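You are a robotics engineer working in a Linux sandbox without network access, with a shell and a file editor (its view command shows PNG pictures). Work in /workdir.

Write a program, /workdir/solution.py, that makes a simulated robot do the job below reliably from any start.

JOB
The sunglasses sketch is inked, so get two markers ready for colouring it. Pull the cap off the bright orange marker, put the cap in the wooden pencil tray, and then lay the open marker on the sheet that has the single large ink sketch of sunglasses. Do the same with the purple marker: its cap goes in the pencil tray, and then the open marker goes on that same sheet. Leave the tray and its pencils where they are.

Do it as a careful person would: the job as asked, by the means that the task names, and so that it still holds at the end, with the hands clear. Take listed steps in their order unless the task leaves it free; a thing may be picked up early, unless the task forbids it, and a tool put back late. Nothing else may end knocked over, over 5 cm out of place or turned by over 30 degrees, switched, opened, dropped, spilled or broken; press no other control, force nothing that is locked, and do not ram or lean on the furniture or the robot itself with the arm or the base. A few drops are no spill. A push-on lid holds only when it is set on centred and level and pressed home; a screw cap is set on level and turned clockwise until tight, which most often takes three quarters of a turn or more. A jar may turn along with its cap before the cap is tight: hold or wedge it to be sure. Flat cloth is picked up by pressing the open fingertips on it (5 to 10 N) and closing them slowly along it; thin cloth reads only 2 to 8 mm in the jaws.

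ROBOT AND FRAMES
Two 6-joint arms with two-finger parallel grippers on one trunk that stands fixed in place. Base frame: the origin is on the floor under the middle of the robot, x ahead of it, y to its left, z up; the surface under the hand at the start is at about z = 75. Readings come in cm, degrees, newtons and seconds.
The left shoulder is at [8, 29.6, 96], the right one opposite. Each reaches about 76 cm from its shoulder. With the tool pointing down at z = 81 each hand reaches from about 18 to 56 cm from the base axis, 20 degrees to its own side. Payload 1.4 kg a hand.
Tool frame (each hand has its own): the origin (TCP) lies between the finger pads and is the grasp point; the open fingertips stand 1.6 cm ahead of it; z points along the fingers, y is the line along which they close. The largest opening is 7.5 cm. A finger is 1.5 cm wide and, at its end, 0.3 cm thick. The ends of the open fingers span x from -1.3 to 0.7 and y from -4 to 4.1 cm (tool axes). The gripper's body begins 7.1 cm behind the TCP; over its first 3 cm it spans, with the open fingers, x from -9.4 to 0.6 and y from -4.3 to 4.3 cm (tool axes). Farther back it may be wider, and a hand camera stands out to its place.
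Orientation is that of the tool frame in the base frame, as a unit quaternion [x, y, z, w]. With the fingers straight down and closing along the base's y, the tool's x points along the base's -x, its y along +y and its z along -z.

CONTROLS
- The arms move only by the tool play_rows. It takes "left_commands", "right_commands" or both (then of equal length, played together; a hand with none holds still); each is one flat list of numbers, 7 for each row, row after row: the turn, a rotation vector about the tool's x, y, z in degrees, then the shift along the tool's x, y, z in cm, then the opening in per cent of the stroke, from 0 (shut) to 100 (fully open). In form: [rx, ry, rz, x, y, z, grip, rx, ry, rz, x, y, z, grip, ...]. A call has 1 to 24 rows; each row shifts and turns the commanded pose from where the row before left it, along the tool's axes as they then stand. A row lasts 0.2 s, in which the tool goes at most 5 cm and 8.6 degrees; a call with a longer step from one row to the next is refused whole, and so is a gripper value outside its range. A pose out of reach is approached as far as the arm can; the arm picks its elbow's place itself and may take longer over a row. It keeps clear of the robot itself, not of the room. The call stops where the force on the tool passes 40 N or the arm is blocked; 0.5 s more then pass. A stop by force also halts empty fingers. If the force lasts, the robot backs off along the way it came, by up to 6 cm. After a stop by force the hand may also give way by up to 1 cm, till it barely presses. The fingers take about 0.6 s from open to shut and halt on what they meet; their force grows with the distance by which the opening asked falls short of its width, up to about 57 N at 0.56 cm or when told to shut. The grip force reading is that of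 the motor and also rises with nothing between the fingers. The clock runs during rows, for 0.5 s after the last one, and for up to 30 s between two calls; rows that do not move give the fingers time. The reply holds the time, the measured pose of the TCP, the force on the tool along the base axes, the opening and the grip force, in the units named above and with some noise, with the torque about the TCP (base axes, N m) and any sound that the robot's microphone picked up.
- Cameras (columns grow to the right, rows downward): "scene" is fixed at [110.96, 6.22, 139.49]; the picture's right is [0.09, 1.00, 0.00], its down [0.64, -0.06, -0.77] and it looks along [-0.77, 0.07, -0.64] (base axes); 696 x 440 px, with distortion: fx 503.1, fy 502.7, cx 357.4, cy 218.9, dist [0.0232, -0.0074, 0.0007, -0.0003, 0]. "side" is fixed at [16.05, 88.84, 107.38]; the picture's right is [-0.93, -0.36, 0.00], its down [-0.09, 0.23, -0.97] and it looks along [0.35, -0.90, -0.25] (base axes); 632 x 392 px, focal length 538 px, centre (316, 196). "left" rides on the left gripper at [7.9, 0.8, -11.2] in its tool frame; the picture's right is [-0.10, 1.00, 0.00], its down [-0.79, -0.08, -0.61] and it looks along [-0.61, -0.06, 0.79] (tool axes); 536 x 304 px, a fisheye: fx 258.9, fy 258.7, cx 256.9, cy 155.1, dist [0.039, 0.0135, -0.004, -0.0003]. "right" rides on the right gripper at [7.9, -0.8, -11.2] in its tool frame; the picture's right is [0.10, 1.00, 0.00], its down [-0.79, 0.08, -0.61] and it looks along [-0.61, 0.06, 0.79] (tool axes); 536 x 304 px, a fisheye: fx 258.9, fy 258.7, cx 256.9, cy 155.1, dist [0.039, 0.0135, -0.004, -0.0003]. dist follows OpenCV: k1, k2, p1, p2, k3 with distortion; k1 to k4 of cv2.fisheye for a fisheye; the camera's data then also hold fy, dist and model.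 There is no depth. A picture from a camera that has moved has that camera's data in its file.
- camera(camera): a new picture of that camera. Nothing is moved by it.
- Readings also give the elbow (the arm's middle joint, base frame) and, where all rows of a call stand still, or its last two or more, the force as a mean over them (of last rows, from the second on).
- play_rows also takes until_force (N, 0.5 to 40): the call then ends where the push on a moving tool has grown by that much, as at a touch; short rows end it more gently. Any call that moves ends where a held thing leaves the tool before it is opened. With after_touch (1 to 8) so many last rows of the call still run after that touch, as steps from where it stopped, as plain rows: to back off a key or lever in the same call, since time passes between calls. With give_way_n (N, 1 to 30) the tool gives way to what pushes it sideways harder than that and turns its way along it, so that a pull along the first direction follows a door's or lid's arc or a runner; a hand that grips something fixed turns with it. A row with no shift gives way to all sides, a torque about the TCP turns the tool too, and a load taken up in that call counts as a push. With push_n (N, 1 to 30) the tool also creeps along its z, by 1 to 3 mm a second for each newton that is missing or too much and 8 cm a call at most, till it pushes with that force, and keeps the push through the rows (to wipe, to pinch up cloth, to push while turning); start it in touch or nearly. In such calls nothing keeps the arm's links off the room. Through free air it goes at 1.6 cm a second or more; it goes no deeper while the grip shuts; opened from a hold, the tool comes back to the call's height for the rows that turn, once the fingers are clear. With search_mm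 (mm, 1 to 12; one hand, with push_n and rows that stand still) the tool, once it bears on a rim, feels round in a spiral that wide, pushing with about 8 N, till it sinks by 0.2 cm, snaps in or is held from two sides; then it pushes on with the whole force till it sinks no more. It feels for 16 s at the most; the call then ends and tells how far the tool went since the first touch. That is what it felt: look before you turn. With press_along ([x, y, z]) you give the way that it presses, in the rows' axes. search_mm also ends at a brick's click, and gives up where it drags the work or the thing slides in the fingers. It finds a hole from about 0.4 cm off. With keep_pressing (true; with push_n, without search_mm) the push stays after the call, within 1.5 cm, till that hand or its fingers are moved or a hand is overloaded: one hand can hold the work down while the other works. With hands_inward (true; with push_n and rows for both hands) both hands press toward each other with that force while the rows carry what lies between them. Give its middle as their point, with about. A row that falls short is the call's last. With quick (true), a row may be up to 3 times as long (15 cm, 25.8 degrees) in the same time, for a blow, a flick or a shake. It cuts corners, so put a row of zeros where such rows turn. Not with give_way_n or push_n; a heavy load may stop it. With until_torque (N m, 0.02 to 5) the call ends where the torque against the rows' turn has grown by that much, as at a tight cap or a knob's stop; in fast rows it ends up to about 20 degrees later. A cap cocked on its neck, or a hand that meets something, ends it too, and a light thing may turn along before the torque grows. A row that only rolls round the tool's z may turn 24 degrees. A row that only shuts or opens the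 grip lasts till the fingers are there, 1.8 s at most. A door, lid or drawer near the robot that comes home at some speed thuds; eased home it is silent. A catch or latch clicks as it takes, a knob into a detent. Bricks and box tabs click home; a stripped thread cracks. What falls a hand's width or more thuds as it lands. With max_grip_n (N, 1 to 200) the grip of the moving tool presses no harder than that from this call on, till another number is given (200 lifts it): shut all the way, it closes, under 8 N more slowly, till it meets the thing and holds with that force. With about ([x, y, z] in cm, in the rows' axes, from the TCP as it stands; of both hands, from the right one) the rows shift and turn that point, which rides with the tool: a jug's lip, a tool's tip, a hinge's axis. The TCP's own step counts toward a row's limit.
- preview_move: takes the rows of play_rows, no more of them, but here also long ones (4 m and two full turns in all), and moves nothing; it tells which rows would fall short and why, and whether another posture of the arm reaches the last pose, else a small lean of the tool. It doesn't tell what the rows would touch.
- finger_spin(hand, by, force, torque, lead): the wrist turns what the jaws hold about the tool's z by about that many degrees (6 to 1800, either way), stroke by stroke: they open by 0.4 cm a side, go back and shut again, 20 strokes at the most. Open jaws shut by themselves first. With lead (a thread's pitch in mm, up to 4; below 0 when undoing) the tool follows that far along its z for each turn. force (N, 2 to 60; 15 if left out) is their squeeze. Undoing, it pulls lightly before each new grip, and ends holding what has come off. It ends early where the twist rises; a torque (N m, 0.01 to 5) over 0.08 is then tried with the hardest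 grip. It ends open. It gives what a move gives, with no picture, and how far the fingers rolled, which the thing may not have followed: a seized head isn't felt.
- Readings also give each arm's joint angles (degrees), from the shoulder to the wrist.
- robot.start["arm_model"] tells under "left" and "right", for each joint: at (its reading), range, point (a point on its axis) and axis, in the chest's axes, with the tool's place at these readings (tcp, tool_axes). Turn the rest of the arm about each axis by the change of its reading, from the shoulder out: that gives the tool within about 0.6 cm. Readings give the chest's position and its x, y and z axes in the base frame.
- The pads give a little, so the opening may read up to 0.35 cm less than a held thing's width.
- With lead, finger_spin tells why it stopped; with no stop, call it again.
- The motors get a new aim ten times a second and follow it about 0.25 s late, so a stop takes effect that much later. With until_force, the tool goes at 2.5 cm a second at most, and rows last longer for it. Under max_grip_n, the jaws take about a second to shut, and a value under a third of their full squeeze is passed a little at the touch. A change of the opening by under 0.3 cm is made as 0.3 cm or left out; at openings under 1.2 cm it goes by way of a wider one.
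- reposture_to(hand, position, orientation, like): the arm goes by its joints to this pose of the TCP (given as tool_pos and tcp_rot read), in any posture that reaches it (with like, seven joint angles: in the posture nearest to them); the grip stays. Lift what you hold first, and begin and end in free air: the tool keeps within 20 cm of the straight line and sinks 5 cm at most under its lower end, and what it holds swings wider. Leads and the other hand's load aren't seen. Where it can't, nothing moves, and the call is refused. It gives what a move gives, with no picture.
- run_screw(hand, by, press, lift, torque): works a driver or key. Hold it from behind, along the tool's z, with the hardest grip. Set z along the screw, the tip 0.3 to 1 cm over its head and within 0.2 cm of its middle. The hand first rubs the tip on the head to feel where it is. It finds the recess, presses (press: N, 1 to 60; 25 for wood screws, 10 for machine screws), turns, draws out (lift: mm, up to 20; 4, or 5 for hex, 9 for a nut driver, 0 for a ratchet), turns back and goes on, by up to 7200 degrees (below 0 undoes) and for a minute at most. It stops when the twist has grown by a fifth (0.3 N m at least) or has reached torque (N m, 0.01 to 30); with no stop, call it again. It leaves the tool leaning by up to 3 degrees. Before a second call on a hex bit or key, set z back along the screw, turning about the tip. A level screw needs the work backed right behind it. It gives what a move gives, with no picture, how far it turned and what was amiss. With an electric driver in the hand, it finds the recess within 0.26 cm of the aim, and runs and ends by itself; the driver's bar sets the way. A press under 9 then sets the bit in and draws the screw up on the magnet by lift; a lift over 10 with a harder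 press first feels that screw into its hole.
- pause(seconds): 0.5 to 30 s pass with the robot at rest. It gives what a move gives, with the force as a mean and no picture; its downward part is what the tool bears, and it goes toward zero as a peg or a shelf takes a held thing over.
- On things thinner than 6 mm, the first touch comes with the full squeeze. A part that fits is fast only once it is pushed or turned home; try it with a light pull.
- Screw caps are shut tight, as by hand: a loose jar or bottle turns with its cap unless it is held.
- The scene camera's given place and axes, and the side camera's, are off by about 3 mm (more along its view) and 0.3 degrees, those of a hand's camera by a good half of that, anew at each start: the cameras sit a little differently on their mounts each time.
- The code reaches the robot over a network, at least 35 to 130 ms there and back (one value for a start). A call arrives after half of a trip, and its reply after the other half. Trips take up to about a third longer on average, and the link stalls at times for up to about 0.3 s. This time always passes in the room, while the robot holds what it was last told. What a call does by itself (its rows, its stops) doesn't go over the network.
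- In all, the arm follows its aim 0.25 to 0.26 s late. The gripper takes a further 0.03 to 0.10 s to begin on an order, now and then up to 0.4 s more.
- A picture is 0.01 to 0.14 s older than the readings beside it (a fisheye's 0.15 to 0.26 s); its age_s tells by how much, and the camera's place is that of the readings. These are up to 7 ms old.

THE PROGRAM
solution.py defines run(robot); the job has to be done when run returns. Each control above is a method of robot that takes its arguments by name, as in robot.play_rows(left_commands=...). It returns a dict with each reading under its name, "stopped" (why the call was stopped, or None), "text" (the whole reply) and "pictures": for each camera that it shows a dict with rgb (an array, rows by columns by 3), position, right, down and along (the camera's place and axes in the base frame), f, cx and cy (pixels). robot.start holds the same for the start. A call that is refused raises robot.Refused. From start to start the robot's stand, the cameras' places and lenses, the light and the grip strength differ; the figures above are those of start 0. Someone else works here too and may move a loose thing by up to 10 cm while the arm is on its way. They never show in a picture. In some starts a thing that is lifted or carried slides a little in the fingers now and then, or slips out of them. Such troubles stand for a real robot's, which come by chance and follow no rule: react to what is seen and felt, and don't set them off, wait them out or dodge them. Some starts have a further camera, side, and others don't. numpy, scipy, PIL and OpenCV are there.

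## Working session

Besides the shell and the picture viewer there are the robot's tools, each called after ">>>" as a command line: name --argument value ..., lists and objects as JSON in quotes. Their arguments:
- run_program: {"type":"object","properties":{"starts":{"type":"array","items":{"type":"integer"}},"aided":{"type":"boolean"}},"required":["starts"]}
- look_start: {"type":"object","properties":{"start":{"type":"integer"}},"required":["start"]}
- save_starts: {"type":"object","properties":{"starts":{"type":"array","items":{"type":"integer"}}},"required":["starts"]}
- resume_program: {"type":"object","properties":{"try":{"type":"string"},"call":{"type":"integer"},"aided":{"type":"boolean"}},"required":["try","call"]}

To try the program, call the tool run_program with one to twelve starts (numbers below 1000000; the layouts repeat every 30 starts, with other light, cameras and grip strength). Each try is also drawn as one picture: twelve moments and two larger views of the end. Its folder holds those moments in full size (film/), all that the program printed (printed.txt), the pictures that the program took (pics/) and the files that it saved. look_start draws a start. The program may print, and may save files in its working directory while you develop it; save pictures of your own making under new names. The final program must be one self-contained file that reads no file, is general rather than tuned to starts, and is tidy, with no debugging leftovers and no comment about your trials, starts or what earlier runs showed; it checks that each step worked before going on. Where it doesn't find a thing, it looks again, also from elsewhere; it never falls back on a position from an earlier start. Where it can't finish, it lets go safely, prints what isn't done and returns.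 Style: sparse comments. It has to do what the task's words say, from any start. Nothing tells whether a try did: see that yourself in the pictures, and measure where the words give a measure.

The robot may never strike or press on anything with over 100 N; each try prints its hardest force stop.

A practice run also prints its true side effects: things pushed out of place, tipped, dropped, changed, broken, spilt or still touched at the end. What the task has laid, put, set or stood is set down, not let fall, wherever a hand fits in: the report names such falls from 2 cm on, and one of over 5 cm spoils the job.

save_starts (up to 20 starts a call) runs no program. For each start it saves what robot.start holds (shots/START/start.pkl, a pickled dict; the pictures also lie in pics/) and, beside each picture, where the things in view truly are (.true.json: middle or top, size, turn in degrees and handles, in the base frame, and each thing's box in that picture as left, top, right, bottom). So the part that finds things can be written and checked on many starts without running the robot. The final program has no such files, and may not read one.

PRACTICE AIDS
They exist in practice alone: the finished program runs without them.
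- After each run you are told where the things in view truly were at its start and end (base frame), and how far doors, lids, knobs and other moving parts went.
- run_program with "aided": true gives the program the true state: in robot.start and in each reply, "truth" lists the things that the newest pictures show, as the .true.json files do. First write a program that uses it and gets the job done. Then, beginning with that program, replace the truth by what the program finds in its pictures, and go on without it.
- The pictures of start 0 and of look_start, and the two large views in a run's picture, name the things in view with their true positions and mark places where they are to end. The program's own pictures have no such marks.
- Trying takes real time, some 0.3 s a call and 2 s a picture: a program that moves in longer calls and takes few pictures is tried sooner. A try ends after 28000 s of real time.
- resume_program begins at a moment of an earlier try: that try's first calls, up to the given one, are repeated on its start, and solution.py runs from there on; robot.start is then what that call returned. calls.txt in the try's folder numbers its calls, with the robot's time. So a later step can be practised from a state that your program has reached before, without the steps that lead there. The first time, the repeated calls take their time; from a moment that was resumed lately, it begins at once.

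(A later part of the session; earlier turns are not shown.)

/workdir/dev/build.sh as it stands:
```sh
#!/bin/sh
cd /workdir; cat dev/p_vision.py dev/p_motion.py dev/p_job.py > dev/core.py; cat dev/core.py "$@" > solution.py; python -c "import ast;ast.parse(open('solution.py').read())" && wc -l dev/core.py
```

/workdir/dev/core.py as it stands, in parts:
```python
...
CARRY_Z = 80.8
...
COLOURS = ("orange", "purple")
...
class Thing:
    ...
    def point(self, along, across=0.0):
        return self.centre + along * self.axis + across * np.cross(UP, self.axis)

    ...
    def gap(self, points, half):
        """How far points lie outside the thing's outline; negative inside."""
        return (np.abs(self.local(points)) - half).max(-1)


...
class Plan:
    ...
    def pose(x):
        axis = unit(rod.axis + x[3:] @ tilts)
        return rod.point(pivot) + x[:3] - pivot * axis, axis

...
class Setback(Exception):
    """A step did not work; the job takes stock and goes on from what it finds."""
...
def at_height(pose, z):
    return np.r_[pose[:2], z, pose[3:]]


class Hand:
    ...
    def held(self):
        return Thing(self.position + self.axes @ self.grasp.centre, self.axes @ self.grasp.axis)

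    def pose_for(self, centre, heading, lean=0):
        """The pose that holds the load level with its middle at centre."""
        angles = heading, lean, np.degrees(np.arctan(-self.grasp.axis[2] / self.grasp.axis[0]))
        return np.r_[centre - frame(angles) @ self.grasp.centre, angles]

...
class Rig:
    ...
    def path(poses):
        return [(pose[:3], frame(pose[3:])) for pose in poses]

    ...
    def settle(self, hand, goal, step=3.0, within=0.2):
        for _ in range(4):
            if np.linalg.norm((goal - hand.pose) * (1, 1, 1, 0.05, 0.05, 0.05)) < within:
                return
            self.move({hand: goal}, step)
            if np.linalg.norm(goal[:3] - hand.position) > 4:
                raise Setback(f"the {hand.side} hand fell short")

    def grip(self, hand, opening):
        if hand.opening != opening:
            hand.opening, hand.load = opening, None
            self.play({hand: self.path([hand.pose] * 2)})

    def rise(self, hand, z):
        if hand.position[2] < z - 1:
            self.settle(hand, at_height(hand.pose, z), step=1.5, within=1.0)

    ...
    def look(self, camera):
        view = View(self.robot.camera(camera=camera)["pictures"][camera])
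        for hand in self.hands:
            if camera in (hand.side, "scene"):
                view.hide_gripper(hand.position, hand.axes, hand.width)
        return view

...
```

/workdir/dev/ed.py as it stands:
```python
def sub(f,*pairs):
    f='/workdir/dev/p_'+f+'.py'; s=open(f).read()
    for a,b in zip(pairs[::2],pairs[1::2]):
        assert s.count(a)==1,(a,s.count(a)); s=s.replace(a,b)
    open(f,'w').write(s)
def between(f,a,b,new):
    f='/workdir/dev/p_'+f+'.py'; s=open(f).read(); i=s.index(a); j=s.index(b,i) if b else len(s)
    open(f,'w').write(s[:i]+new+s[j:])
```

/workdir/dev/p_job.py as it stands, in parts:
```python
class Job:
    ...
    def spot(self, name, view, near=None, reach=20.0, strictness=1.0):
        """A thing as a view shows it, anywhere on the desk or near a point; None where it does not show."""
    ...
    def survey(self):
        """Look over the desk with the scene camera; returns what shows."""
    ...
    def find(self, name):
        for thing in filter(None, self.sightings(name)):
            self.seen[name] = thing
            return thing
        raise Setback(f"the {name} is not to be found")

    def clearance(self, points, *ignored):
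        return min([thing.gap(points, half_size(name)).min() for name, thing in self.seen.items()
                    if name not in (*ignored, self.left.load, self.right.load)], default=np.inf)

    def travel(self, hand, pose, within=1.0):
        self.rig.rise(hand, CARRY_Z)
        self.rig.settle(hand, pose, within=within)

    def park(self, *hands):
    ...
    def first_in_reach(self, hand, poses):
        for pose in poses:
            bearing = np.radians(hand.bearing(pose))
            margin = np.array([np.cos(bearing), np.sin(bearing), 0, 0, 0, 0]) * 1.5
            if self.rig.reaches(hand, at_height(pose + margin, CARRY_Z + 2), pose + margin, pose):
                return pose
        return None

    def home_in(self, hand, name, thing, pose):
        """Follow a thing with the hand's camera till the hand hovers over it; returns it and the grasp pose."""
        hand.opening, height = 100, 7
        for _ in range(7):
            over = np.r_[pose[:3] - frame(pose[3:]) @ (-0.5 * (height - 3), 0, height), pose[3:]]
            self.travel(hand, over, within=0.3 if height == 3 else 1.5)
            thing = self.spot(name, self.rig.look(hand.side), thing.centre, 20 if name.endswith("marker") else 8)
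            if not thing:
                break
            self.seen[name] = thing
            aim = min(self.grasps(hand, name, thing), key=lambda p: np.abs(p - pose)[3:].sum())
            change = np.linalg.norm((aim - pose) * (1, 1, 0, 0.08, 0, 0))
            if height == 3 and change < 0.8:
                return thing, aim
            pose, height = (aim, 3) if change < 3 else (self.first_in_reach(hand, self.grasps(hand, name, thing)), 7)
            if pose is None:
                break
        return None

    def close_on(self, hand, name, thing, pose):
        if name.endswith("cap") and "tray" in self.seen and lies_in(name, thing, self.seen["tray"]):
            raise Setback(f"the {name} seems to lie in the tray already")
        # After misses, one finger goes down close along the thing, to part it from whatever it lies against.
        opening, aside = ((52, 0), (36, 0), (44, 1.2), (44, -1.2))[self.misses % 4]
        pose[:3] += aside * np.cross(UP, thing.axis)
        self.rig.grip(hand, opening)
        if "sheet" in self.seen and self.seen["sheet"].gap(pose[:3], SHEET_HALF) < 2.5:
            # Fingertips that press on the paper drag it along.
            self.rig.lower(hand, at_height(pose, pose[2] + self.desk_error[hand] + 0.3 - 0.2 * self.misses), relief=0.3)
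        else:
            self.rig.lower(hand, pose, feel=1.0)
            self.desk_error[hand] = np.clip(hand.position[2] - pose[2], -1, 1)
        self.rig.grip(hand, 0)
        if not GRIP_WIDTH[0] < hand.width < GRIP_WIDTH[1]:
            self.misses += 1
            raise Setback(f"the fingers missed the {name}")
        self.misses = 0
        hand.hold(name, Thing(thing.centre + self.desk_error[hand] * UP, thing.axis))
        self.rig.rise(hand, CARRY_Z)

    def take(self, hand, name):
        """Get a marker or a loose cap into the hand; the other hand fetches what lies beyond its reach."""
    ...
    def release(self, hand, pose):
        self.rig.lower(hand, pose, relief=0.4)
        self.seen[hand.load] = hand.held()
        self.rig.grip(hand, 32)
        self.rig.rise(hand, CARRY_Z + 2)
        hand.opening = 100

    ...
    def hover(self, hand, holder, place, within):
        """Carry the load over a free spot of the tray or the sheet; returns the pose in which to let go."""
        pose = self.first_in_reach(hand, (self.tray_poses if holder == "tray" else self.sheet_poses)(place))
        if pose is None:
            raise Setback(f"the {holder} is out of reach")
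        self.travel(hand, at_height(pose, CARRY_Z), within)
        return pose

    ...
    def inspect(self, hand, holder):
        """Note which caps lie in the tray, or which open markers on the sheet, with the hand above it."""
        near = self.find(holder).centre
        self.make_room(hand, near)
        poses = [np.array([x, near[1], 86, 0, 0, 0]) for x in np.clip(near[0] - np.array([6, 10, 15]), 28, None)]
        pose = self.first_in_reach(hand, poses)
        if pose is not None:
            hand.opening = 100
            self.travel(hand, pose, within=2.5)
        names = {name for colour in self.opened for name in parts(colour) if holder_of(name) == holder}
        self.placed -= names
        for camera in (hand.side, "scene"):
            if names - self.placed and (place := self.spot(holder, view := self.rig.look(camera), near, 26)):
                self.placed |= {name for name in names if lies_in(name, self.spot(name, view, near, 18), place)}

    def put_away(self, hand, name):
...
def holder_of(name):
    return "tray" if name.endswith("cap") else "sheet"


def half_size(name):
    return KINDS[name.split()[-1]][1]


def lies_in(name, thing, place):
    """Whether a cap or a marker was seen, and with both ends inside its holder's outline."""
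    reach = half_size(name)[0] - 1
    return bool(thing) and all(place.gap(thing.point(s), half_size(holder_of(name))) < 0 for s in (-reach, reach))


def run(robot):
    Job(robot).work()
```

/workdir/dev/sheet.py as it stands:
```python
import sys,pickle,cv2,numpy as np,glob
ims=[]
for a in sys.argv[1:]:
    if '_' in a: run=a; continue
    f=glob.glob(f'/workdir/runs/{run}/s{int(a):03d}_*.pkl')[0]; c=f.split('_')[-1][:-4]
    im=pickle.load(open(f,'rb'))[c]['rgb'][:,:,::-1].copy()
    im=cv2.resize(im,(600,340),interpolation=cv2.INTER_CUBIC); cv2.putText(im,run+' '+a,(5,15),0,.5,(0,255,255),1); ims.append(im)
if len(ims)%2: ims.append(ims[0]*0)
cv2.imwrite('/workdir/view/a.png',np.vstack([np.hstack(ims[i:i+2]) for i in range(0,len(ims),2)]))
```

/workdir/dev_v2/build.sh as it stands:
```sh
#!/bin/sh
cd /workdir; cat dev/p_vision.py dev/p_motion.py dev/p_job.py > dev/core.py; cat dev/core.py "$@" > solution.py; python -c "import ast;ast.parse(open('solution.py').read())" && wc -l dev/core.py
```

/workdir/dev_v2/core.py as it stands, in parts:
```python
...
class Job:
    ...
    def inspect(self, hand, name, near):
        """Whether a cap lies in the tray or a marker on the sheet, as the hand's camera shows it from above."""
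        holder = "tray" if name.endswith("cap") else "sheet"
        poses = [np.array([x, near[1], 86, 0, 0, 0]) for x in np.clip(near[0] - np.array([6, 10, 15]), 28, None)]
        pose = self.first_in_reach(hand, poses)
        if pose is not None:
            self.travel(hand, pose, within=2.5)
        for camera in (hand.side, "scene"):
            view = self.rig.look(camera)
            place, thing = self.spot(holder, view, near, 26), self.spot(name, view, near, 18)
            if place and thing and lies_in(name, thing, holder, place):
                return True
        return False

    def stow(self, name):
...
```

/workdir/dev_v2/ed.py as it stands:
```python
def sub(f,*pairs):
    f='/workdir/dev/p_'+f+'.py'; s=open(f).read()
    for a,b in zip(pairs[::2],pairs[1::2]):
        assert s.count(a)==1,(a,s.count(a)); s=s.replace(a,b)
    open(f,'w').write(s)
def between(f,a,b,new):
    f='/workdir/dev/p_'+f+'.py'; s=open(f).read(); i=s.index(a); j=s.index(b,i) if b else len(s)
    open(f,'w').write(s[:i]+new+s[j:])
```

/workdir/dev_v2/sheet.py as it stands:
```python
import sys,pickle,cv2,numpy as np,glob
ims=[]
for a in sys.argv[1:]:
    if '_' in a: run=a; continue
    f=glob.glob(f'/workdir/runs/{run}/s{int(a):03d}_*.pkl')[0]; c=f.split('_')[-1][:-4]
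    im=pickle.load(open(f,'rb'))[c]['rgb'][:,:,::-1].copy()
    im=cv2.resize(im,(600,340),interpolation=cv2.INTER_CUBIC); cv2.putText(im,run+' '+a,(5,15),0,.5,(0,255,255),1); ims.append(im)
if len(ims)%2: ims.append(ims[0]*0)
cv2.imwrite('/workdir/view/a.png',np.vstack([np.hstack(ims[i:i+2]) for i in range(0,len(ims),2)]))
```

>>> run_program --starts '[27,30,31,45,60]' --aided true

```text
start 27: the program ran to its end; ended at 226 s after 215 calls; force stops 0; side effects: none; picture: runs/016_start27/film.png
truly, at the start (base frame, cm): carrot orange marker middle [46.5, 11.0, 75.8], turned -90.0 degrees; pencil tray top [43.0, -13.0, 75.4], turned -90.0 degrees; sunglasses sketch middle [43.0, 30.0, 75.0], its own corners [[25.6, 33.2, 75.0], [35.5, 14.0, 75.0], [60.4, 26.8, 75.0], [50.5, 46.0, 75.0]], 100% lying open; grape purple marker middle [32.5, 2.0, 75.8], turned -90.0 degrees; white 2H pencil middle [42.7, -15.1, 75.7], turned 90.0 degrees; red 2B pencil middle [42.9, -13.0, 75.7], turned 90.0 degrees; pencil tray middle [43.0, -13.0, 75.8], turned -90.0 degrees; green HB pencil middle [43.1, -10.9, 75.7], turned 90.0 degrees; carrot orange marker cap middle [52.9, 11.0, 75.8], turned -90.0 degrees; grape purple marker cap middle [26.1, 2.0, 75.8], turned -90.0 degrees; black felt pen cap middle [63.6, -26.2, 75.7], turned -120.0 degrees; eraser middle [58.0, -41.0, 75.6], turned -20.0 degrees; ruler roller middle [75.5, -15.8, 75.9], turned to 0.1 degrees (shut 0.0, open 360.0); rolling ruler middle [77.3, -14.8, 76.0], turned -61.0 degrees
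truly, at the end (base frame, cm): carrot orange marker middle [41.4, 33.1, 75.8], turned -67.0 degrees; pencil tray top [43.0, -13.0, 75.4], turned -90.0 degrees; sunglasses sketch middle [43.0, 30.0, 75.0], its own corners [[25.6, 33.2, 75.0], [35.5, 14.0, 75.0], [60.3, 26.8, 75.0], [50.5, 46.0, 75.0]], 100% lying open; grape purple marker middle [43.1, 26.0, 75.8], turned -64.0 degrees; carrot orange marker cap middle [39.0, -14.1, 76.1], turned -83.0 degrees; white 2H pencil middle [42.7, -15.1, 75.7], turned 90.0 degrees; red 2B pencil middle [42.9, -13.2, 75.7], turned 88.0 degrees; pencil tray middle [43.0, -13.0, 75.8], turned -90.0 degrees; grape purple marker cap middle [45.4, -12.2, 76.1], turned 90.0 degrees; green HB pencil middle [43.1, -10.8, 75.7], turned 90.0 degrees; eraser middle [58.0, -41.0, 75.6], turned -20.0 degrees; caliper slide middle [57.7, -51.7, 75.3], slid to 0.0 (shut 0.0, open 15.0); black felt pen cap middle [63.6, -26.2, 75.7], turned -120.0 degrees; caliper middle [57.4, -58.4, 75.2], turned -90.0 degrees; blank sheet middle [63.4, 53.2, 75.0], its own corners [[60.4, 70.6, 75.0], [45.8, 54.7, 75.0], [66.3, 35.8, 75.0], [81.0, 51.7, 75.0]], 100% lying open
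truly, parts that move: ruler roller turns from 0 (shut) to 360 (open) degrees: 0.1 at the start, 0.1 to 0.1 on the way, 0.1 at the end; caliper slide slides from 0 (shut) to 150 (open) mm: 0 at the start, 0 to 0 on the way, 0 at the end
PLAN [['right', 'part_hands', 0], ['left', 'reach_for_cap', 1]]
Setback: the orange cap slipped out of the fingers.
Setback: the purple marker slipped out of the fingers.
calls 211 time 225.6

start 30: the program ran to its end; ended at 264 s after 253 calls; force stops 0; side effects: none; picture: runs/016_start30/film.png
truly, at the start (base frame, cm): carrot orange marker middle [46.5, 16.0, 75.8], turned -90.0 degrees; pencil tray top [43.0, -8.0, 75.4], turned -90.0 degrees; sunglasses sketch middle [43.0, 35.0, 75.0], its own corners [[25.6, 38.2, 75.0], [35.5, 19.0, 75.0], [60.4, 31.8, 75.0], [50.5, 51.0, 75.0]], 100% lying open; grape purple marker middle [32.5, 7.0, 75.8], turned -90.0 degrees; white 2H pencil middle [42.7, -10.1, 75.7], turned 90.0 degrees; red 2B pencil middle [42.9, -8.0, 75.7], turned 90.0 degrees; pencil tray middle [43.0, -8.0, 75.8], turned -90.0 degrees; green HB pencil middle [43.1, -5.9, 75.7], turned 90.0 degrees; grape purple marker cap middle [26.1, 7.0, 75.8], turned -90.0 degrees; carrot orange marker cap middle [52.9, 16.0, 75.8], turned -90.0 degrees; black felt pen cap middle [63.6, -21.2, 75.7], turned -120.0 degrees; eraser middle [58.0, -36.0, 75.6], turned -20.0 degrees
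truly, at the end (base frame, cm): carrot orange marker middle [39.1, 37.6, 75.8], turned 120.0 degrees; pencil tray top [43.0, -8.1, 75.4], turned -90.0 degrees; sunglasses sketch middle [43.0, 35.0, 75.0], its own corners [[25.7, 38.2, 75.0], [35.6, 19.0, 75.0], [60.4, 31.8, 75.0], [50.5, 51.0, 75.0]], 100% lying open; grape purple marker middle [44.1, 31.8, 75.8], turned -62.0 degrees; carrot orange marker cap middle [39.6, -9.2, 76.1], turned 90.0 degrees; eraser middle [58.0, -36.0, 75.6], turned -20.0 degrees; white 2H pencil middle [42.7, -10.4, 75.7], turned 90.0 degrees; grape purple marker cap middle [44.2, -9.3, 76.1], turned -93.0 degrees; caliper slide middle [57.7, -46.7, 75.3], slid to 0.0 (shut 0.0, open 15.0); pencil tray middle [43.0, -8.1, 75.8], turned -90.0 degrees; red 2B pencil middle [42.9, -8.0, 75.7], turned 90.0 degrees; green HB pencil middle [43.1, -5.9, 75.7], turned 90.0 degrees; caliper middle [57.4, -53.4, 75.2], turned -90.0 degrees; black felt pen cap middle [63.6, -21.2, 75.7], turned -120.0 degrees; blank sheet middle [63.4, 58.2, 75.0], its own corners [[60.4, 75.6, 75.0], [45.8, 59.7, 75.0], [66.3, 40.8, 75.0], [81.0, 56.7, 75.0]], 100% lying open
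truly, parts that move: caliper slide slides from 0 (shut) to 150 (open) mm: 0 at the start, 0 to 0 on the way, 0 at the end; ruler roller turns from 0 (shut) to 360 (open) degrees: 0.1 at the start, 0.1 to 0.1 on the way, 0.1 at the end
PLAN [['left', 'reach_for_cap', 1], ['right', 'part_hands', 0]]
Setback: the orange marker slipped out of the fingers.
Setback: the fingers missed the orange marker.
Setback: the fingers missed the orange marker.
Setback: the purple cap slipped out of the fingers.
calls 249 time 263.5

start 31: the program ran to its end; ended at 210 s after 218 calls; force stops 0; side effects: none; picture: runs/016_start31/film.png
truly, at the start (base frame, cm): carrot orange marker middle [46.5, 6.0, 75.8], turned -90.0 degrees; pencil tray top [43.0, -18.0, 75.4], turned -90.0 degrees; sunglasses sketch middle [43.0, 25.0, 75.0], its own corners [[25.6, 28.2, 75.0], [35.5, 9.0, 75.0], [60.4, 21.8, 75.0], [50.5, 41.0, 75.0]], 100% lying open; grape purple marker middle [32.5, -3.0, 75.8], turned -90.0 degrees; white 2H pencil middle [42.7, -20.1, 75.7], turned 90.0 degrees; red 2B pencil middle [42.9, -18.0, 75.7], turned 90.0 degrees; pencil tray middle [43.0, -18.0, 75.8], turned -90.0 degrees; green HB pencil middle [43.1, -15.9, 75.7], turned 90.0 degrees; grape purple marker cap middle [26.1, -3.0, 75.8], turned -90.0 degrees; carrot orange marker cap middle [52.9, 6.0, 75.8], turned -90.0 degrees; black felt pen cap middle [63.6, -31.2, 75.7], turned -120.0 degrees; eraser middle [58.0, -46.0, 75.6], turned -20.0 degrees; blank sheet middle [63.4, 48.2, 75.0], its own corners [[60.4, 65.6, 75.0], [45.8, 49.7, 75.0], [66.3, 30.8, 75.0], [81.0, 46.7, 75.0]], 100% lying open
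truly, at the end (base frame, cm): carrot orange marker middle [40.8, 27.2, 75.8], turned -57.0 degrees; pencil tray top [43.0, -18.0, 75.4], turned -90.0 degrees; sunglasses sketch middle [43.0, 24.9, 75.0], its own corners [[25.6, 28.1, 75.0], [35.5, 8.9, 75.0], [60.4, 21.8, 75.0], [50.4, 40.9, 75.0]], 100% lying open; grape purple marker middle [44.6, 21.6, 75.8], turned -67.0 degrees; carrot orange marker cap middle [40.4, -19.0, 76.1], turned 92.0 degrees; white 2H pencil middle [42.7, -20.2, 75.7], turned 90.0 degrees; pencil tray middle [43.0, -18.0, 75.8], turned -90.0 degrees; red 2B pencil middle [42.9, -17.9, 75.7], turned 88.0 degrees; green HB pencil middle [43.1, -15.8, 75.7], turned 91.0 degrees; grape purple marker cap middle [46.4, -16.9, 76.1], turned 179.0 degrees; eraser middle [58.0, -46.0, 75.6], turned -20.0 degrees; black felt pen cap middle [63.6, -31.2, 75.7], turned -120.0 degrees; caliper slide middle [57.7, -56.7, 75.3], slid to 0.0 (shut 0.0, open 15.0); blank sheet middle [63.4, 48.2, 75.0], its own corners [[60.4, 65.6, 75.0], [45.8, 49.7, 75.0], [66.3, 30.8, 75.0], [81.0, 46.7, 75.0]], 100% lying open; caliper middle [57.4, -63.4, 75.2], turned -90.0 degrees
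truly, parts that move: caliper slide slides from 0 (shut) to 150 (open) mm: 0 at the start, 0 to 0 on the way, 0 at the end; ruler roller turns from 0 (shut) to 360 (open) degrees: 0.1 at the start, 0.1 to 0.1 on the way, 0.1 at the end
PLAN [['left', 'deliver>hover', 0], ['right', 'deliver>hover', 0]]
Setback: the orange marker slipped out of the fingers.
Setback: the purple cap slipped out of the fingers.
calls 214 time 209.8

start 45: the program ran to its end; ended at 158 s after 157 calls; force stops 0; side effects: none; picture: runs/016_start45/film.png
truly, at the start (base frame, cm): carrot orange marker middle [46.5, 16.0, 75.8], turned -90.0 degrees; pencil tray top [43.0, -8.0, 75.4], turned -90.0 degrees; sunglasses sketch middle [43.0, 35.0, 75.0], its own corners [[25.6, 38.2, 75.0], [35.5, 19.0, 75.0], [60.4, 31.8, 75.0], [50.5, 51.0, 75.0]], 100% lying open; grape purple marker middle [32.5, 7.0, 75.8], turned -90.0 degrees; pencil tray middle [43.0, -8.0, 75.8], turned -90.0 degrees; red 2B pencil middle [42.9, -8.0, 75.7], turned 90.0 degrees; green HB pencil middle [43.1, -5.9, 75.7], turned 90.0 degrees; white 2H pencil middle [42.7, -10.1, 75.7], turned 90.0 degrees; grape purple marker cap middle [26.1, 7.0, 75.8], turned -90.0 degrees; carrot orange marker cap middle [52.9, 16.0, 75.8], turned -90.0 degrees; black felt pen cap middle [63.6, -21.2, 75.7], turned -120.0 degrees; eraser middle [58.0, -36.0, 75.6], turned -20.0 degrees
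truly, at the end (base frame, cm): carrot orange marker middle [41.7, 37.9, 75.8], turned -62.0 degrees; pencil tray top [43.0, -8.0, 75.4], turned -90.0 degrees; sunglasses sketch middle [43.0, 35.0, 75.0], its own corners [[25.6, 38.2, 75.0], [35.5, 19.0, 75.0], [60.4, 31.8, 75.0], [50.5, 51.0, 75.0]], 100% lying open; grape purple marker middle [44.3, 32.1, 75.8], turned -59.0 degrees; grape purple marker cap middle [37.8, -11.5, 77.3], turned 166.0 degrees; eraser middle [58.0, -36.0, 75.6], turned -20.0 degrees; carrot orange marker cap middle [40.4, -9.1, 76.1], turned -2.0 degrees; white 2H pencil middle [42.7, -10.2, 75.7], turned 90.0 degrees; caliper slide middle [57.7, -46.7, 75.3], slid to 0.0 (shut 0.0, open 15.0); pencil tray middle [43.0, -8.0, 75.8], turned -90.0 degrees; red 2B pencil middle [42.9, -8.0, 75.7], turned 90.0 degrees; green HB pencil middle [43.1, -5.9, 75.7], turned 90.0 degrees; caliper middle [57.4, -53.4, 75.2], turned -90.0 degrees; black felt pen cap middle [63.6, -21.2, 75.7], turned -120.0 degrees; blank sheet middle [63.4, 58.2, 75.0], its own corners [[60.4, 75.6, 75.0], [45.8, 59.7, 75.0], [66.3, 40.8, 75.0], [81.0, 56.7, 75.0]], 100% lying open
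truly, parts that move: caliper slide slides from 0 (shut) to 150 (open) mm: 0 at the start, 0 to 0 on the way, 0 at the end; ruler roller turns from 0 (shut) to 360 (open) degrees: 0.1 at the start, 0.1 to 0.1 on the way, 0.1 at the end
PLAN [['left', 'deliver>survey', 1], ['right', 'deliver>hover', 0]]
Setback: the orange marker slipped out of the fingers.
Setback: the purple cap slipped out of the fingers.
calls 153 time 157.9

start 60: the program ran to its end; ended at 266 s after 240 calls; force stops 0; side effects: none; picture: runs/016_start60/film.png
truly, at the start (base frame, cm): carrot orange marker middle [46.5, 16.0, 75.8], turned -90.0 degrees; pencil tray top [43.0, -8.0, 75.4], turned -90.0 degrees; sunglasses sketch middle [43.0, 35.0, 75.0], its own corners [[25.6, 38.2, 75.0], [35.5, 19.0, 75.0], [60.4, 31.8, 75.0], [50.5, 51.0, 75.0]], 100% lying open; grape purple marker middle [32.5, 7.0, 75.8], turned -90.0 degrees; grape purple marker cap middle [26.1, 7.0, 75.8], turned -90.0 degrees; pencil tray middle [43.0, -8.0, 75.8], turned -90.0 degrees; red 2B pencil middle [42.9, -8.0, 75.7], turned 90.0 degrees; green HB pencil middle [43.1, -5.9, 75.7], turned 90.0 degrees; white 2H pencil middle [42.7, -10.1, 75.7], turned 90.0 degrees; carrot orange marker cap middle [52.9, 16.0, 75.8], turned -90.0 degrees
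truly, at the end (base frame, cm): carrot orange marker middle [39.5, 37.8, 75.8], turned -62.0 degrees; pencil tray top [43.0, -8.0, 75.4], turned -90.0 degrees; sunglasses sketch middle [43.0, 35.0, 75.0], its own corners [[25.6, 38.2, 75.0], [35.5, 19.0, 75.0], [60.4, 31.8, 75.0], [50.4, 51.0, 75.0]], 100% lying open; grape purple marker middle [43.4, 31.7, 75.8], turned -61.0 degrees; carrot orange marker cap middle [37.3, -9.1, 76.1], turned -89.0 degrees; eraser middle [58.0, -36.0, 75.6], turned -20.0 degrees; white 2H pencil middle [42.7, -10.2, 75.7], turned 91.0 degrees; caliper slide middle [57.7, -46.7, 75.3], slid to 0.0 (shut 0.0, open 15.0); pencil tray middle [43.0, -8.0, 75.8], turned -90.0 degrees; red 2B pencil middle [42.9, -7.9, 75.7], turned 89.0 degrees; caliper middle [57.4, -53.4, 75.2], turned -90.0 degrees; grape purple marker cap middle [45.9, -6.9, 76.1], turned 89.0 degrees; green HB pencil middle [43.1, -5.8, 75.7], turned 90.0 degrees; black felt pen cap middle [63.6, -21.2, 75.7], turned -120.0 degrees; blank sheet middle [63.4, 58.2, 75.0], its own corners [[60.4, 75.6, 75.0], [45.8, 59.7, 75.0], [66.3, 40.8, 75.0], [81.0, 56.7, 75.0]], 100% lying open
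truly, parts that move: caliper slide slides from 0 (shut) to 150 (open) mm: 0 at the start, 0 to 0 on the way, 0 at the end; ruler roller turns from 0 (shut) to 360 (open) degrees: 0.1 at the start, 0.1 to 0.1 on the way, 0.1 at the end
PLAN [['right', 'part_hands', 0], ['left', 'pull_apart', 3]]
Setback: the orange cap slipped out of the fingers.
Setback: the purple marker slipped out of the fingers.
calls 236 time 266.3
```

```bash
cd /workdir && n=$(grep -B1 SETBACK runs/016_start45/trace.txt | tail -2 | head -1 | cut -d' ' -f1); python dev/ev.py 016_start45 $((n-4)) $((n+9)) | cut -c1-220; m=$(grep "CAM right put_away>inspect" runs/016_start45/trace.txt | tail -1 | cut -d' ' -f1); python dev/ev.py 016_start30 30 90 | grep -E "CAM left|close_on|SETB" | cut -c1-160; k=$(grep "CAM left" runs/016_start30/trace.txt | awk '$1>36{print $1}' | head -1); python dev/sheet.py 016_start45 $m 015_start13 225 247 016_start30 $k
```

```text
121 part_hands L[39.4,10.7,81.1][0,0,1] w1.4 F[2,-2,0] R[37.1,-10.9,81.0][0,1,-1] w1.3 F[-3,-2,1] grker[38.3,10.6,80.2]-88/91 grcap[38.0,-11.7,80.5]-76/87
122 CAM scene | marker orange [41.3 37.7] 29.4 0.99 | cap orange [49.9 -7.8] 1.9 0.47
INJECT ['right','deliver>hover',-1]
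124 deliver>hover R[45.1,-6.7,80.8][1,0,-1] w0.0 F[-7,-4,0] grcap[37.8,-11.5,77.3]166/92
SETBACK the purple cap slipped out of the fingers
125 grip R[45.2,-6.7,80.8][1,0,-1] w3.3 F[4,3,0]
126 park>rise R[44.8,-6.9,81.9][1,-1,-2] w3.3 F[2,0,-1]
127 park R[30.4,-36.1,92.1][0,0,0] w7.5 F[4,0,0]
128 CAM scene | marker orange [41.4 37.7] 30.0 0.99 | cap orange [40.4 -8.9 ] 1.2 0.81 | cap purple [ 37.0 -11.3 ] -4.4 0.99
130 inspect R[36.6,-7.6,86.6][0,1,0] w7.5 F[-3,-2,0]
131 CAM right | tray [44.6 -6.9] 1.9 0.69 | cap purple [ 39.2 -10.7 ] 1.9 0.99 | marker orange [ 45.6 -12.3 ] 160.8 0.35 | cap orange [41.0 -8.1] 5.0 0.8
132 CAM scene | marker orange [41.4 37.8 ] 28.8 0.99 | cap orange [40.4 -8.9 ] 1.9 0.82 | cap purple [ 37.2 -11.3 ] 0.0 0.58
133 deliver>make_room>park R[30.1,-35.9,91.8][0,-1,0] w7.5 F[1,-1,-1]
32 CAM left | marker orange [39.5 -3.1] 3.1 0.99
34 CAM left | marker orange [39.1 -2.6] 3.1 0.97
35 take>close_on>grip L[37.4,-3.1,79.7][3,0,0] w3.8 F[-4,4,1]
39 take>close_on>lower L[37.2,-3.1,78.3][3,-1,0] w3.8 F[3,-1,5]
40 take>close_on>grip L[37.2,-3.0,78.3][3,-1,0] w0.0 F[1,0,5]
SETBACK the fingers missed the orange marker
48 CAM left | marker orange [39.5 -3.3] 1.9 0.98
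50 CAM left | marker orange [39.1 -2.8] 2.9 0.97
51 take>close_on>grip L[37.4,-3.4,79.5][2,0,0] w2.7 F[-5,6,1]
55 take>close_on>lower L[37.3,-3.3,78.3][3,-1,0] w2.7 F[-4,4,4]
56 take>close_on>grip L[37.5,-3.1,78.3][3,-1,1] w0.0 F[0,0,4]
SETBACK the fingers missed the orange marker
64 CAM left | marker orange [39.2 -3.0] 0.0 0.98
66 CAM left | marker orange [38.9 -2.6] -1.2 0.97
67 take>close_on>grip L[37.1,-3.0,79.7][0,0,0] w3.3 F[-2,2,1]
71 take>close_on>lower L[36.8,-1.4,76.8][-1,0,0] w3.3 F[0,-1,0] caker[38.4,-1.6,75.8]-179/90
72 take>close_on>grip L[36.8,-1.4,76.8][-1,0,0] w1.4 F[2,-2,0] caker[38.5,-0.6,75.8]97/90 cacap[44.8,-0.2,75.8]97/90
73 take>close_on>rise L[36.7,-1.1,79.9][-1,1,-1] w1.4 F[0,-1,-2] caker[38.3,-0.4,78.8]85/90 cacap[44.7,0.0,78.8]85/90
```

View /workdir/view/a.png

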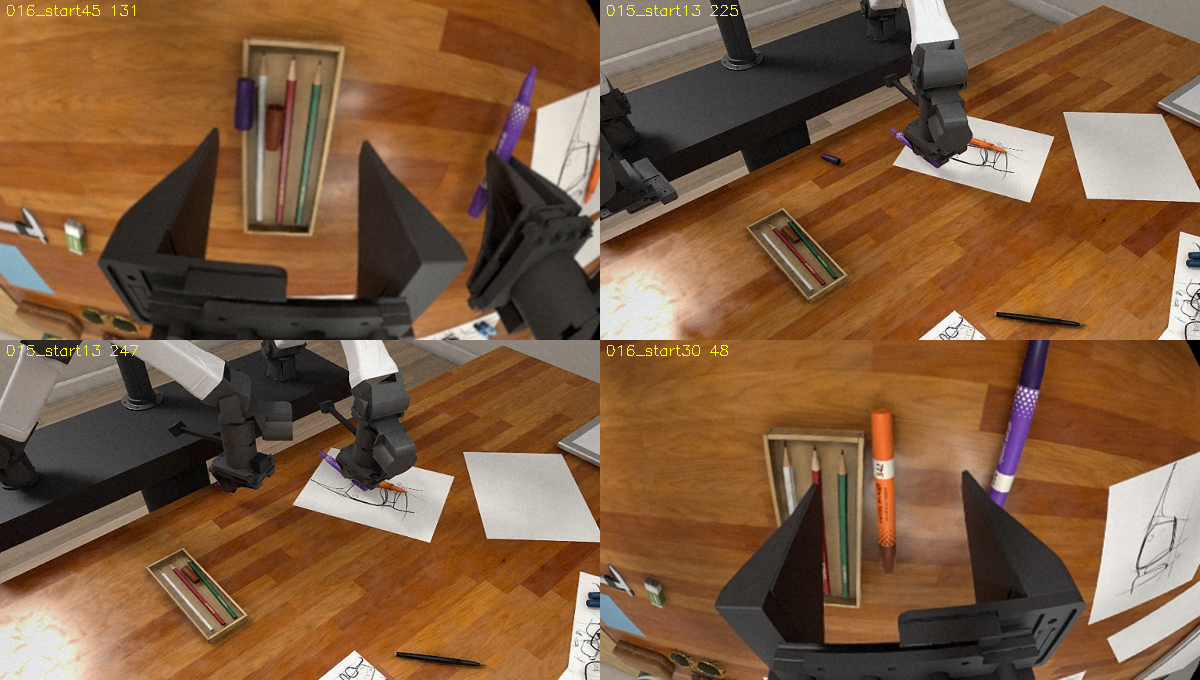

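```bash
cd /workdir && python - <<'E'
import sys; sys.path.insert(0,'dev')
from ed import *
sub('job','''        if name.endswith("cap") and "tray" in self.seen and lies_in(name, thing, self.seen["tray"]):
            raise Setback(f"the {name} seems to lie in the tray already")
''','',
'''            thing = self.spot(name, self.rig.look(hand.side), thing.centre, 20 if name.endswith("marker") else 8)
            if not thing:
                break
''','''            view = self.rig.look(hand.side)
            thing = self.spot(name, view, thing.centre, 20 if name.endswith("marker") else 8)
            if not thing:
                break
            if name.endswith("cap") and lies_in(name, thing, self.spot("tray", view, thing.centre)):
                self.placed.add(name)
                raise Setback(f"the {name} turns out to lie in the tray already")
''',
'self.travel(hand, at_height(pose, CARRY_Z), within)','self.travel(hand, at_height(pose, pose[2] + 2.9), within)',
'''            if names - self.placed and (place := self.spot(holder, view := self.rig.look(camera), near, 26)):
                self.placed |= {name for name in names if lies_in(name, self.spot(name, view, near, 18), place)}
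''','''            view = self.rig.look(camera)
            place = self.spot(holder, view, near, 26)
            self.placed |= {n for n in names if lies_in(n, self.spot(n, view, near, strictness=1.2), place)}
            if names <= self.placed:
                return
''')
between('job','def lies_in','def run','''def lies_in(name, thing, place):
    """Whether a cap or a marker and its holder were seen, and both its ends lie well inside."""
    if not (thing and place):
        return False
    ends = np.array([thing.point(k * (half_size(name)[0] - 0.5)) for k in (-1, 1)])
    return place.gap(ends, half_size(holder_of(name))).max() < -0.7


''')
sub('job','self.rig.rise(hand, CARRY_Z)\n        self.rig.settle(hand, pose, within=within)','self.rig.rise(hand, min(pose[2], CARRY_Z))\n        self.rig.settle(hand, pose, within=within)')
E
dev/build.sh dev/spy.py dev/inj_scatter.py
```

```text
905 dev/core.py
```

>>> run_program --starts '[28]' --aided true

```text
start 28: the program ran to its end; ended at 208 s after 218 calls; force stops 0; side effects: none; picture: runs/017_start28/film.png
truly, at the start (base frame, cm): carrot orange marker middle [46.5, 11.0, 75.8], turned -90.0 degrees; pencil tray top [43.0, -13.0, 75.4], turned -90.0 degrees; sunglasses sketch middle [43.0, 30.0, 75.0], its own corners [[25.6, 33.2, 75.0], [35.5, 14.0, 75.0], [60.4, 26.8, 75.0], [50.5, 46.0, 75.0]], 100% lying open; grape purple marker middle [32.5, 2.0, 75.8], turned -90.0 degrees; grape purple marker cap middle [26.1, 2.0, 75.8], turned -90.0 degrees; red 2B pencil middle [42.9, -13.0, 75.7], turned 90.0 degrees; white 2H pencil middle [42.7, -15.1, 75.7], turned 90.0 degrees; pencil tray middle [43.0, -13.0, 75.8], turned -90.0 degrees; green HB pencil middle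 [43.1, -10.9, 75.7], turned 90.0 degrees; carrot orange marker cap middle [52.9, 11.0, 75.8], turned -90.0 degrees; black felt pen cap middle [63.6, -26.2, 75.7], turned -120.0 degrees
truly, at the end (base frame, cm): carrot orange marker middle [40.7, 33.1, 75.8], turned -60.0 degrees; pencil tray top [43.0, -13.0, 75.4], turned -90.0 degrees; sunglasses sketch middle [43.0, 30.0, 75.0], its own corners [[25.6, 33.1, 75.0], [35.5, 14.0, 75.0], [60.4, 26.8, 75.0], [50.4, 46.0, 75.0]], 100% lying open; grape purple marker middle [44.6, 26.8, 75.8], turned -60.0 degrees; carrot orange marker cap middle [40.1, -14.2, 76.1], turned -81.0 degrees; white 2H pencil middle [42.7, -15.4, 75.7], turned 91.0 degrees; pencil tray middle [43.0, -13.0, 75.8], turned -90.0 degrees; grape purple marker cap middle [45.8, -14.2, 76.1], turned 179.0 degrees; red 2B pencil middle [42.8, -12.9, 75.7], turned 89.0 degrees; green HB pencil middle [43.1, -10.9, 75.7], turned 90.0 degrees; eraser middle [58.0, -41.0, 75.6], turned -20.0 degrees; caliper slide middle [57.7, -51.7, 75.3], slid to 0.0 (shut 0.0, open 15.0); black felt pen cap middle [63.6, -26.2, 75.7], turned -120.0 degrees; caliper middle [57.4, -58.4, 75.2], turned -90.0 degrees; blank sheet middle [63.4, 53.2, 75.0], its own corners [[60.4, 70.6, 75.0], [45.8, 54.7, 75.0], [66.3, 35.8, 75.0], [81.0, 51.7, 75.0]], 100% lying open
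truly, parts that move: caliper slide slides from 0 (shut) to 150 (open) mm: 0 at the start, 0 to 0 on the way, 0 at the end; ruler roller turns from 0 (shut) to 360 (open) degrees: 0.1 at the start, 0.1 to 0.1 on the way, 0.1 at the end
SCATTER orange [48. 17.] -10
SCATTER purple [29.  9.] 10
STALE [46. 26.]
STALE [35.  9.]
calls 218 time 208.3
```

```bash
cd /workdir && cat > dev/inj_torture.py <<'E'


import random
_work = Job.work
def work(self):
    random.seed(str(self.left.position)); spy = self.rig.robot
    homes = {c: self.find(f"{c} marker").centre for c in COLOURS}
    si, stale, gr, far = self.sightings, set(), self.grasps, [0]
    def sightings(name):
        for t in si(name):
            if name in stale:
                stale.remove(name); t = Thing(homes[name.split()[0]].copy(), np.array([1. if 'orange' in name else -1., 0, 0]))
            yield t
    self.sightings = sightings
    self.grasps = lambda *a: sorted(gr(*a), key=lambda p: -far[0] * p[5])
    for c in ('orange', 'purple') * 4:
        name = f"{c} marker"; far[0] = c == 'orange' and random.random() < .6; ev = []; n0 = spy.n
        for _ in range(6):
            try:
                self.take(self.left, name)
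                for i in range(300):
                    a, r, h = random.uniform(-3.14, 3.14) * (.35 if far[0] and i < 30 else 1), random.uniform(7, 10), random.uniform(-110, 80) * (.2 if far[0] else 1)
                    p = homes[c] + (r * np.cos(a), r * np.sin(a), self.desk_error[self.left] + 0.6)
                    line = np.linspace(-8.4, 8.4, 9)[:, None] * (np.cos(np.radians(h)), np.sin(np.radians(h)), 0)
                    if self.clearance(p + line, 'sheet') > 1.5 and (p + line)[:, 0].min() > 17 and (pose := self.first_in_reach(self.left, [self.left.pose_for(p, h)])) is not None: break
                self.travel(self.left, at_height(pose, CARRY_Z)); hd = round(self.left.held().heading); self.release(self.left, pose); self.park(self.left); s = self.survey().get('sheet')
                print(n0, c[0], ev, '->', p[:2].round(0), hd, 'sheet', s and round(s.heading % 180)); stale.add(name); break
            except Setback as e: ev.append((spy.n, str(e)[4:34])); self.rig.grip(self.left, 44); self.park(self.left)
    far[0] = 0; self.desk_error = {h: 0.15 for h in self.rig.hands}; print(spy.n)
    _work(self)
Job.work = work
E
dev/build.sh dev/spy.py dev/inj_torture.py
```

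```text
905 dev/core.py
```

>>> run_program --starts '[32,33,34]' --aided true

```text
start 32: the program ran to its end; ended at 464 s after 439 calls; force stops 0; side effects: none; picture: runs/018_start32/film.png
truly, at the start (base frame, cm): carrot orange marker middle [46.5, 11.0, 75.8], turned -90.0 degrees; pencil tray top [43.0, -13.0, 75.4], turned -90.0 degrees; sunglasses sketch middle [43.0, 30.0, 75.0], its own corners [[25.6, 33.2, 75.0], [35.5, 14.0, 75.0], [60.4, 26.8, 75.0], [50.5, 46.0, 75.0]], 100% lying open; grape purple marker middle [32.5, 2.0, 75.8], turned -90.0 degrees; white 2H pencil middle [42.7, -15.1, 75.7], turned 90.0 degrees; red 2B pencil middle [42.9, -13.0, 75.7], turned 90.0 degrees; pencil tray middle [43.0, -13.0, 75.8], turned -90.0 degrees; green HB pencil middle [43.1, -10.9, 75.7], turned 90.0 degrees; grape purple marker cap middle [26.1, 2.0, 75.8], turned -90.0 degrees; carrot orange marker cap middle [52.9, 11.0, 75.8], turned -90.0 degrees; black felt pen cap middle [63.6, -26.2, 75.7], turned -120.0 degrees
truly, at the end (base frame, cm): carrot orange marker middle [40.5, 33.1, 75.8], turned -60.0 degrees; pencil tray top [43.0, -13.0, 75.4], turned -90.0 degrees; sunglasses sketch middle [43.0, 30.0, 75.0], its own corners [[25.6, 33.1, 75.0], [35.6, 14.0, 75.0], [60.4, 26.8, 75.0], [50.4, 46.0, 75.0]], 100% lying open; grape purple marker middle [44.3, 27.5, 75.8], turned 115.0 degrees; white 2H pencil middle [42.7, -15.1, 75.7], turned 90.0 degrees; red 2B pencil middle [42.8, -13.2, 75.7], turned 90.0 degrees; pencil tray middle [43.0, -13.0, 75.8], turned -90.0 degrees; carrot orange marker cap middle [42.0, -12.0, 76.1], turned 89.0 degrees; green HB pencil middle [43.1, -10.8, 75.7], turned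 90.0 degrees; eraser middle [58.0, -41.0, 75.6], turned -20.0 degrees; grape purple marker cap middle [47.0, -11.9, 76.1], turned 98.0 degrees; caliper slide middle [57.7, -51.7, 75.3], slid to 0.0 (shut 0.0, open 15.0); black felt pen cap middle [63.6, -26.2, 75.7], turned -120.0 degrees; caliper middle [57.4, -58.4, 75.2], turned -90.0 degrees; blank sheet middle [63.4, 53.2, 75.0], its own corners [[60.4, 70.6, 75.0], [45.8, 54.7, 75.0], [66.3, 35.8, 75.0], [81.0, 51.7, 75.0]], 100% lying open
truly, parts that move: caliper slide slides from 0 (shut) to 150 (open) mm: 0 at the start, 0 to 0 on the way, 0 at the end; ruler roller turns from 0 (shut) to 360 (open) degrees: 0.1 at the start, 0.1 to 0.1 on the way, 0.1 at the end
2 o [] -> [37.  8.] -21 sheet 28
31 p [] -> [31. -7.] -172 sheet 28
60 o [] -> [53.  6.] -8 sheet 28
92 p [] -> [25.  3.] 120 sheet 28
126 o [(148, 'orange marker slipped out of t')] -> [53.  6.] 11 sheet 28
179 p [] -> [24.  2.] -133 sheet 28
210 o [] -> [47.  4.] 14 sheet 28
243 p [] -> [25.  6.] -113 sheet 28
274
calls 439 time 463.8

start 33: the program ran to its end; ended at 426 s after 409 calls; force stops 0; side effects: none; picture: runs/018_start33/film.png
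truly, at the start (base frame, cm): carrot orange marker middle [46.5, 16.0, 75.8], turned -90.0 degrees; pencil tray top [43.0, -8.0, 75.4], turned -90.0 degrees; sunglasses sketch middle [43.0, 35.0, 75.0], its own corners [[25.6, 38.2, 75.0], [35.5, 19.0, 75.0], [60.4, 31.8, 75.0], [50.5, 51.0, 75.0]], 100% lying open; grape purple marker middle [32.5, 7.0, 75.8], turned -90.0 degrees; grape purple marker cap middle [26.1, 7.0, 75.8], turned -90.0 degrees; carrot orange marker cap middle [52.9, 16.0, 75.8], turned -90.0 degrees; pencil tray middle [43.0, -8.0, 75.8], turned -90.0 degrees; white 2H pencil middle [42.7, -10.1, 75.7], turned 90.0 degrees; red 2B pencil middle [42.9, -8.0, 75.7], turned 90.0 degrees; green HB pencil middle [43.1, -5.9, 75.7], turned 90.0 degrees
truly, at the end (base frame, cm): carrot orange marker middle [41.6, 38.3, 75.8], turned -60.0 degrees; pencil tray top [43.0, -8.0, 75.4], turned -90.0 degrees; sunglasses sketch middle [42.9, 35.0, 75.0], its own corners [[25.6, 38.3, 75.0], [35.4, 19.1, 75.0], [60.3, 31.8, 75.0], [50.5, 51.0, 75.0]], 100% lying open; grape purple marker middle [44.5, 31.5, 75.8], turned -60.0 degrees; eraser middle [58.0, -36.0, 75.6], turned -20.0 degrees; white 2H pencil middle [42.7, -10.1, 75.7], turned 90.0 degrees; caliper slide middle [57.7, -46.7, 75.3], slid to 0.0 (shut 0.0, open 15.0); carrot orange marker cap middle [40.8, -6.8, 76.1], turned 91.0 degrees; pencil tray middle [43.0, -8.0, 75.8], turned -90.0 degrees; red 2B pencil middle [42.8, -7.9, 75.7], turned 94.0 degrees; grape purple marker cap middle [46.4, -9.1, 76.1], turned 93.0 degrees; caliper middle [57.4, -53.4, 75.2], turned -90.0 degrees; green HB pencil middle [43.1, -5.8, 75.7], turned 89.0 degrees; black felt pen cap middle [63.6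, -21.2, 75.7], turned -120.0 degrees; blank sheet middle [63.4, 58.2, 75.0], its own corners [[60.4, 75.6, 75.0], [45.8, 59.7, 75.0], [66.3, 40.8, 75.0], [81.0, 56.7, 75.0]], 100% lying open
truly, parts that move: caliper slide slides from 0 (shut) to 150 (open) mm: 0 at the start, 0 to 0 on the way, 0 at the end; ruler roller turns from 0 (shut) to 360 (open) degrees: 0.1 at the start, 0.1 to 0.1 on the way, 0.1 at the end
2 o [] -> [40. 21.] -37 sheet 27
32 p [] -> [29.  1.] -146 sheet 27
64 o [] -> [55. 17.] 2 sheet 27
94 p [] -> [43. 10.] 118 sheet 27
124 o [] -> [44. 25.] 2 sheet 27
155 p [] -> [33. 15.] -136 sheet 27
186 o [] -> [49.  8.] 77 sheet 27
214 p [] -> [25.  9.] -139 sheet 27
244
calls 409 time 425.4

start 34: the program ran to its end; ended at 454 s after 438 calls; force stops 0; side effects: none; picture: runs/018_start34/film.png
truly, at the start (base frame, cm): carrot orange marker middle [46.5, 6.0, 75.8], turned -90.0 degrees; pencil tray top [43.0, -18.0, 75.4], turned -90.0 degrees; sunglasses sketch middle [43.0, 25.0, 75.0], its own corners [[25.6, 28.2, 75.0], [35.5, 9.0, 75.0], [60.4, 21.8, 75.0], [50.5, 41.0, 75.0]], 100% lying open; grape purple marker middle [32.5, -3.0, 75.8], turned -90.0 degrees; grape purple marker cap middle [26.1, -3.0, 75.8], turned -90.0 degrees; green HB pencil middle [43.1, -15.9, 75.7], turned 90.0 degrees; red 2B pencil middle [42.9, -18.0, 75.7], turned 90.0 degrees; pencil tray middle [43.0, -18.0, 75.8], turned -90.0 degrees; white 2H pencil middle [42.7, -20.1, 75.7], turned 90.0 degrees; carrot orange marker cap middle [52.9, 6.0, 75.8], turned -90.0 degrees; blank sheet middle [63.4, 48.2, 75.0], its own corners [[60.4, 65.6, 75.0], [45.8, 49.7, 75.0], [66.3, 30.8, 75.0], [81.0, 46.7, 75.0]],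 100% lying open; black felt pen cap middle [63.6, -31.2, 75.7], turned -120.0 degrees
truly, at the end (base frame, cm): carrot orange marker middle [41.5, 27.5, 75.8], turned 116.0 degrees; pencil tray top [43.0, -18.0, 75.4], turned -90.0 degrees; sunglasses sketch middle [43.1, 25.0, 75.0], its own corners [[25.8, 28.6, 75.0], [35.3, 9.2, 75.0], [60.4, 21.5, 75.0], [50.9, 40.9, 75.0]], 100% lying open; grape purple marker middle [44.2, 21.7, 75.8], turned 119.0 degrees; carrot orange marker cap middle [39.3, -17.2, 76.1], turned 4.0 degrees; white 2H pencil middle [42.7, -20.1, 75.7], turned 90.0 degrees; red 2B pencil middle [42.9, -18.2, 75.7], turned 91.0 degrees; pencil tray middle [43.0, -18.0, 75.8], turned -90.0 degrees; grape purple marker cap middle [45.3, -17.2, 76.1], turned 92.0 degrees; green HB pencil middle [43.1, -15.8, 75.7], turned 90.0 degrees; eraser middle [58.0, -46.0, 75.6], turned -20.0 degrees; black felt pen cap middle [63.6, -31.2, 75.7], turned -120.0 degrees; caliper slide middle [57.7, -56.7, 75.3], slid to 0.0 (shut 0.0, open 15.0); blank sheet middle [63.4, 48.2, 75.0], its own corners [[60.4, 65.6, 75.0], [45.8, 49.7, 75.0], [66.3, 30.8, 75.0], [81.0, 46.7, 75.0]], 100% lying open; caliper middle [57.4, -63.4, 75.2], turned -90.0 degrees
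truly, parts that move: caliper slide slides from 0 (shut) to 150 (open) mm: 0 at the start, 0 to 0 on the way, 0 at the end; ruler roller turns from 0 (shut) to 360 (open) degrees: 0.1 at the start, 0.1 to 0.1 on the way, 0.1 at the end
2 o [] -> [47. 14.] 16 sheet 25
37 p [] -> [39.  3.] -134 sheet 25
68 o [] -> [53.  3.] 13 sheet 27
100 p [] -> [31.  5.] -164 sheet 27
134 o [] -> [52.  9.] 22 sheet 27
169 p [] -> [39. -1.] 156 sheet 27
203 o [] -> [50. 14.] -101 sheet 27
241 p [] -> [39. -5.] -112 sheet 27
274
Setback: the left hand fell short.
calls 438 time 453.7
```

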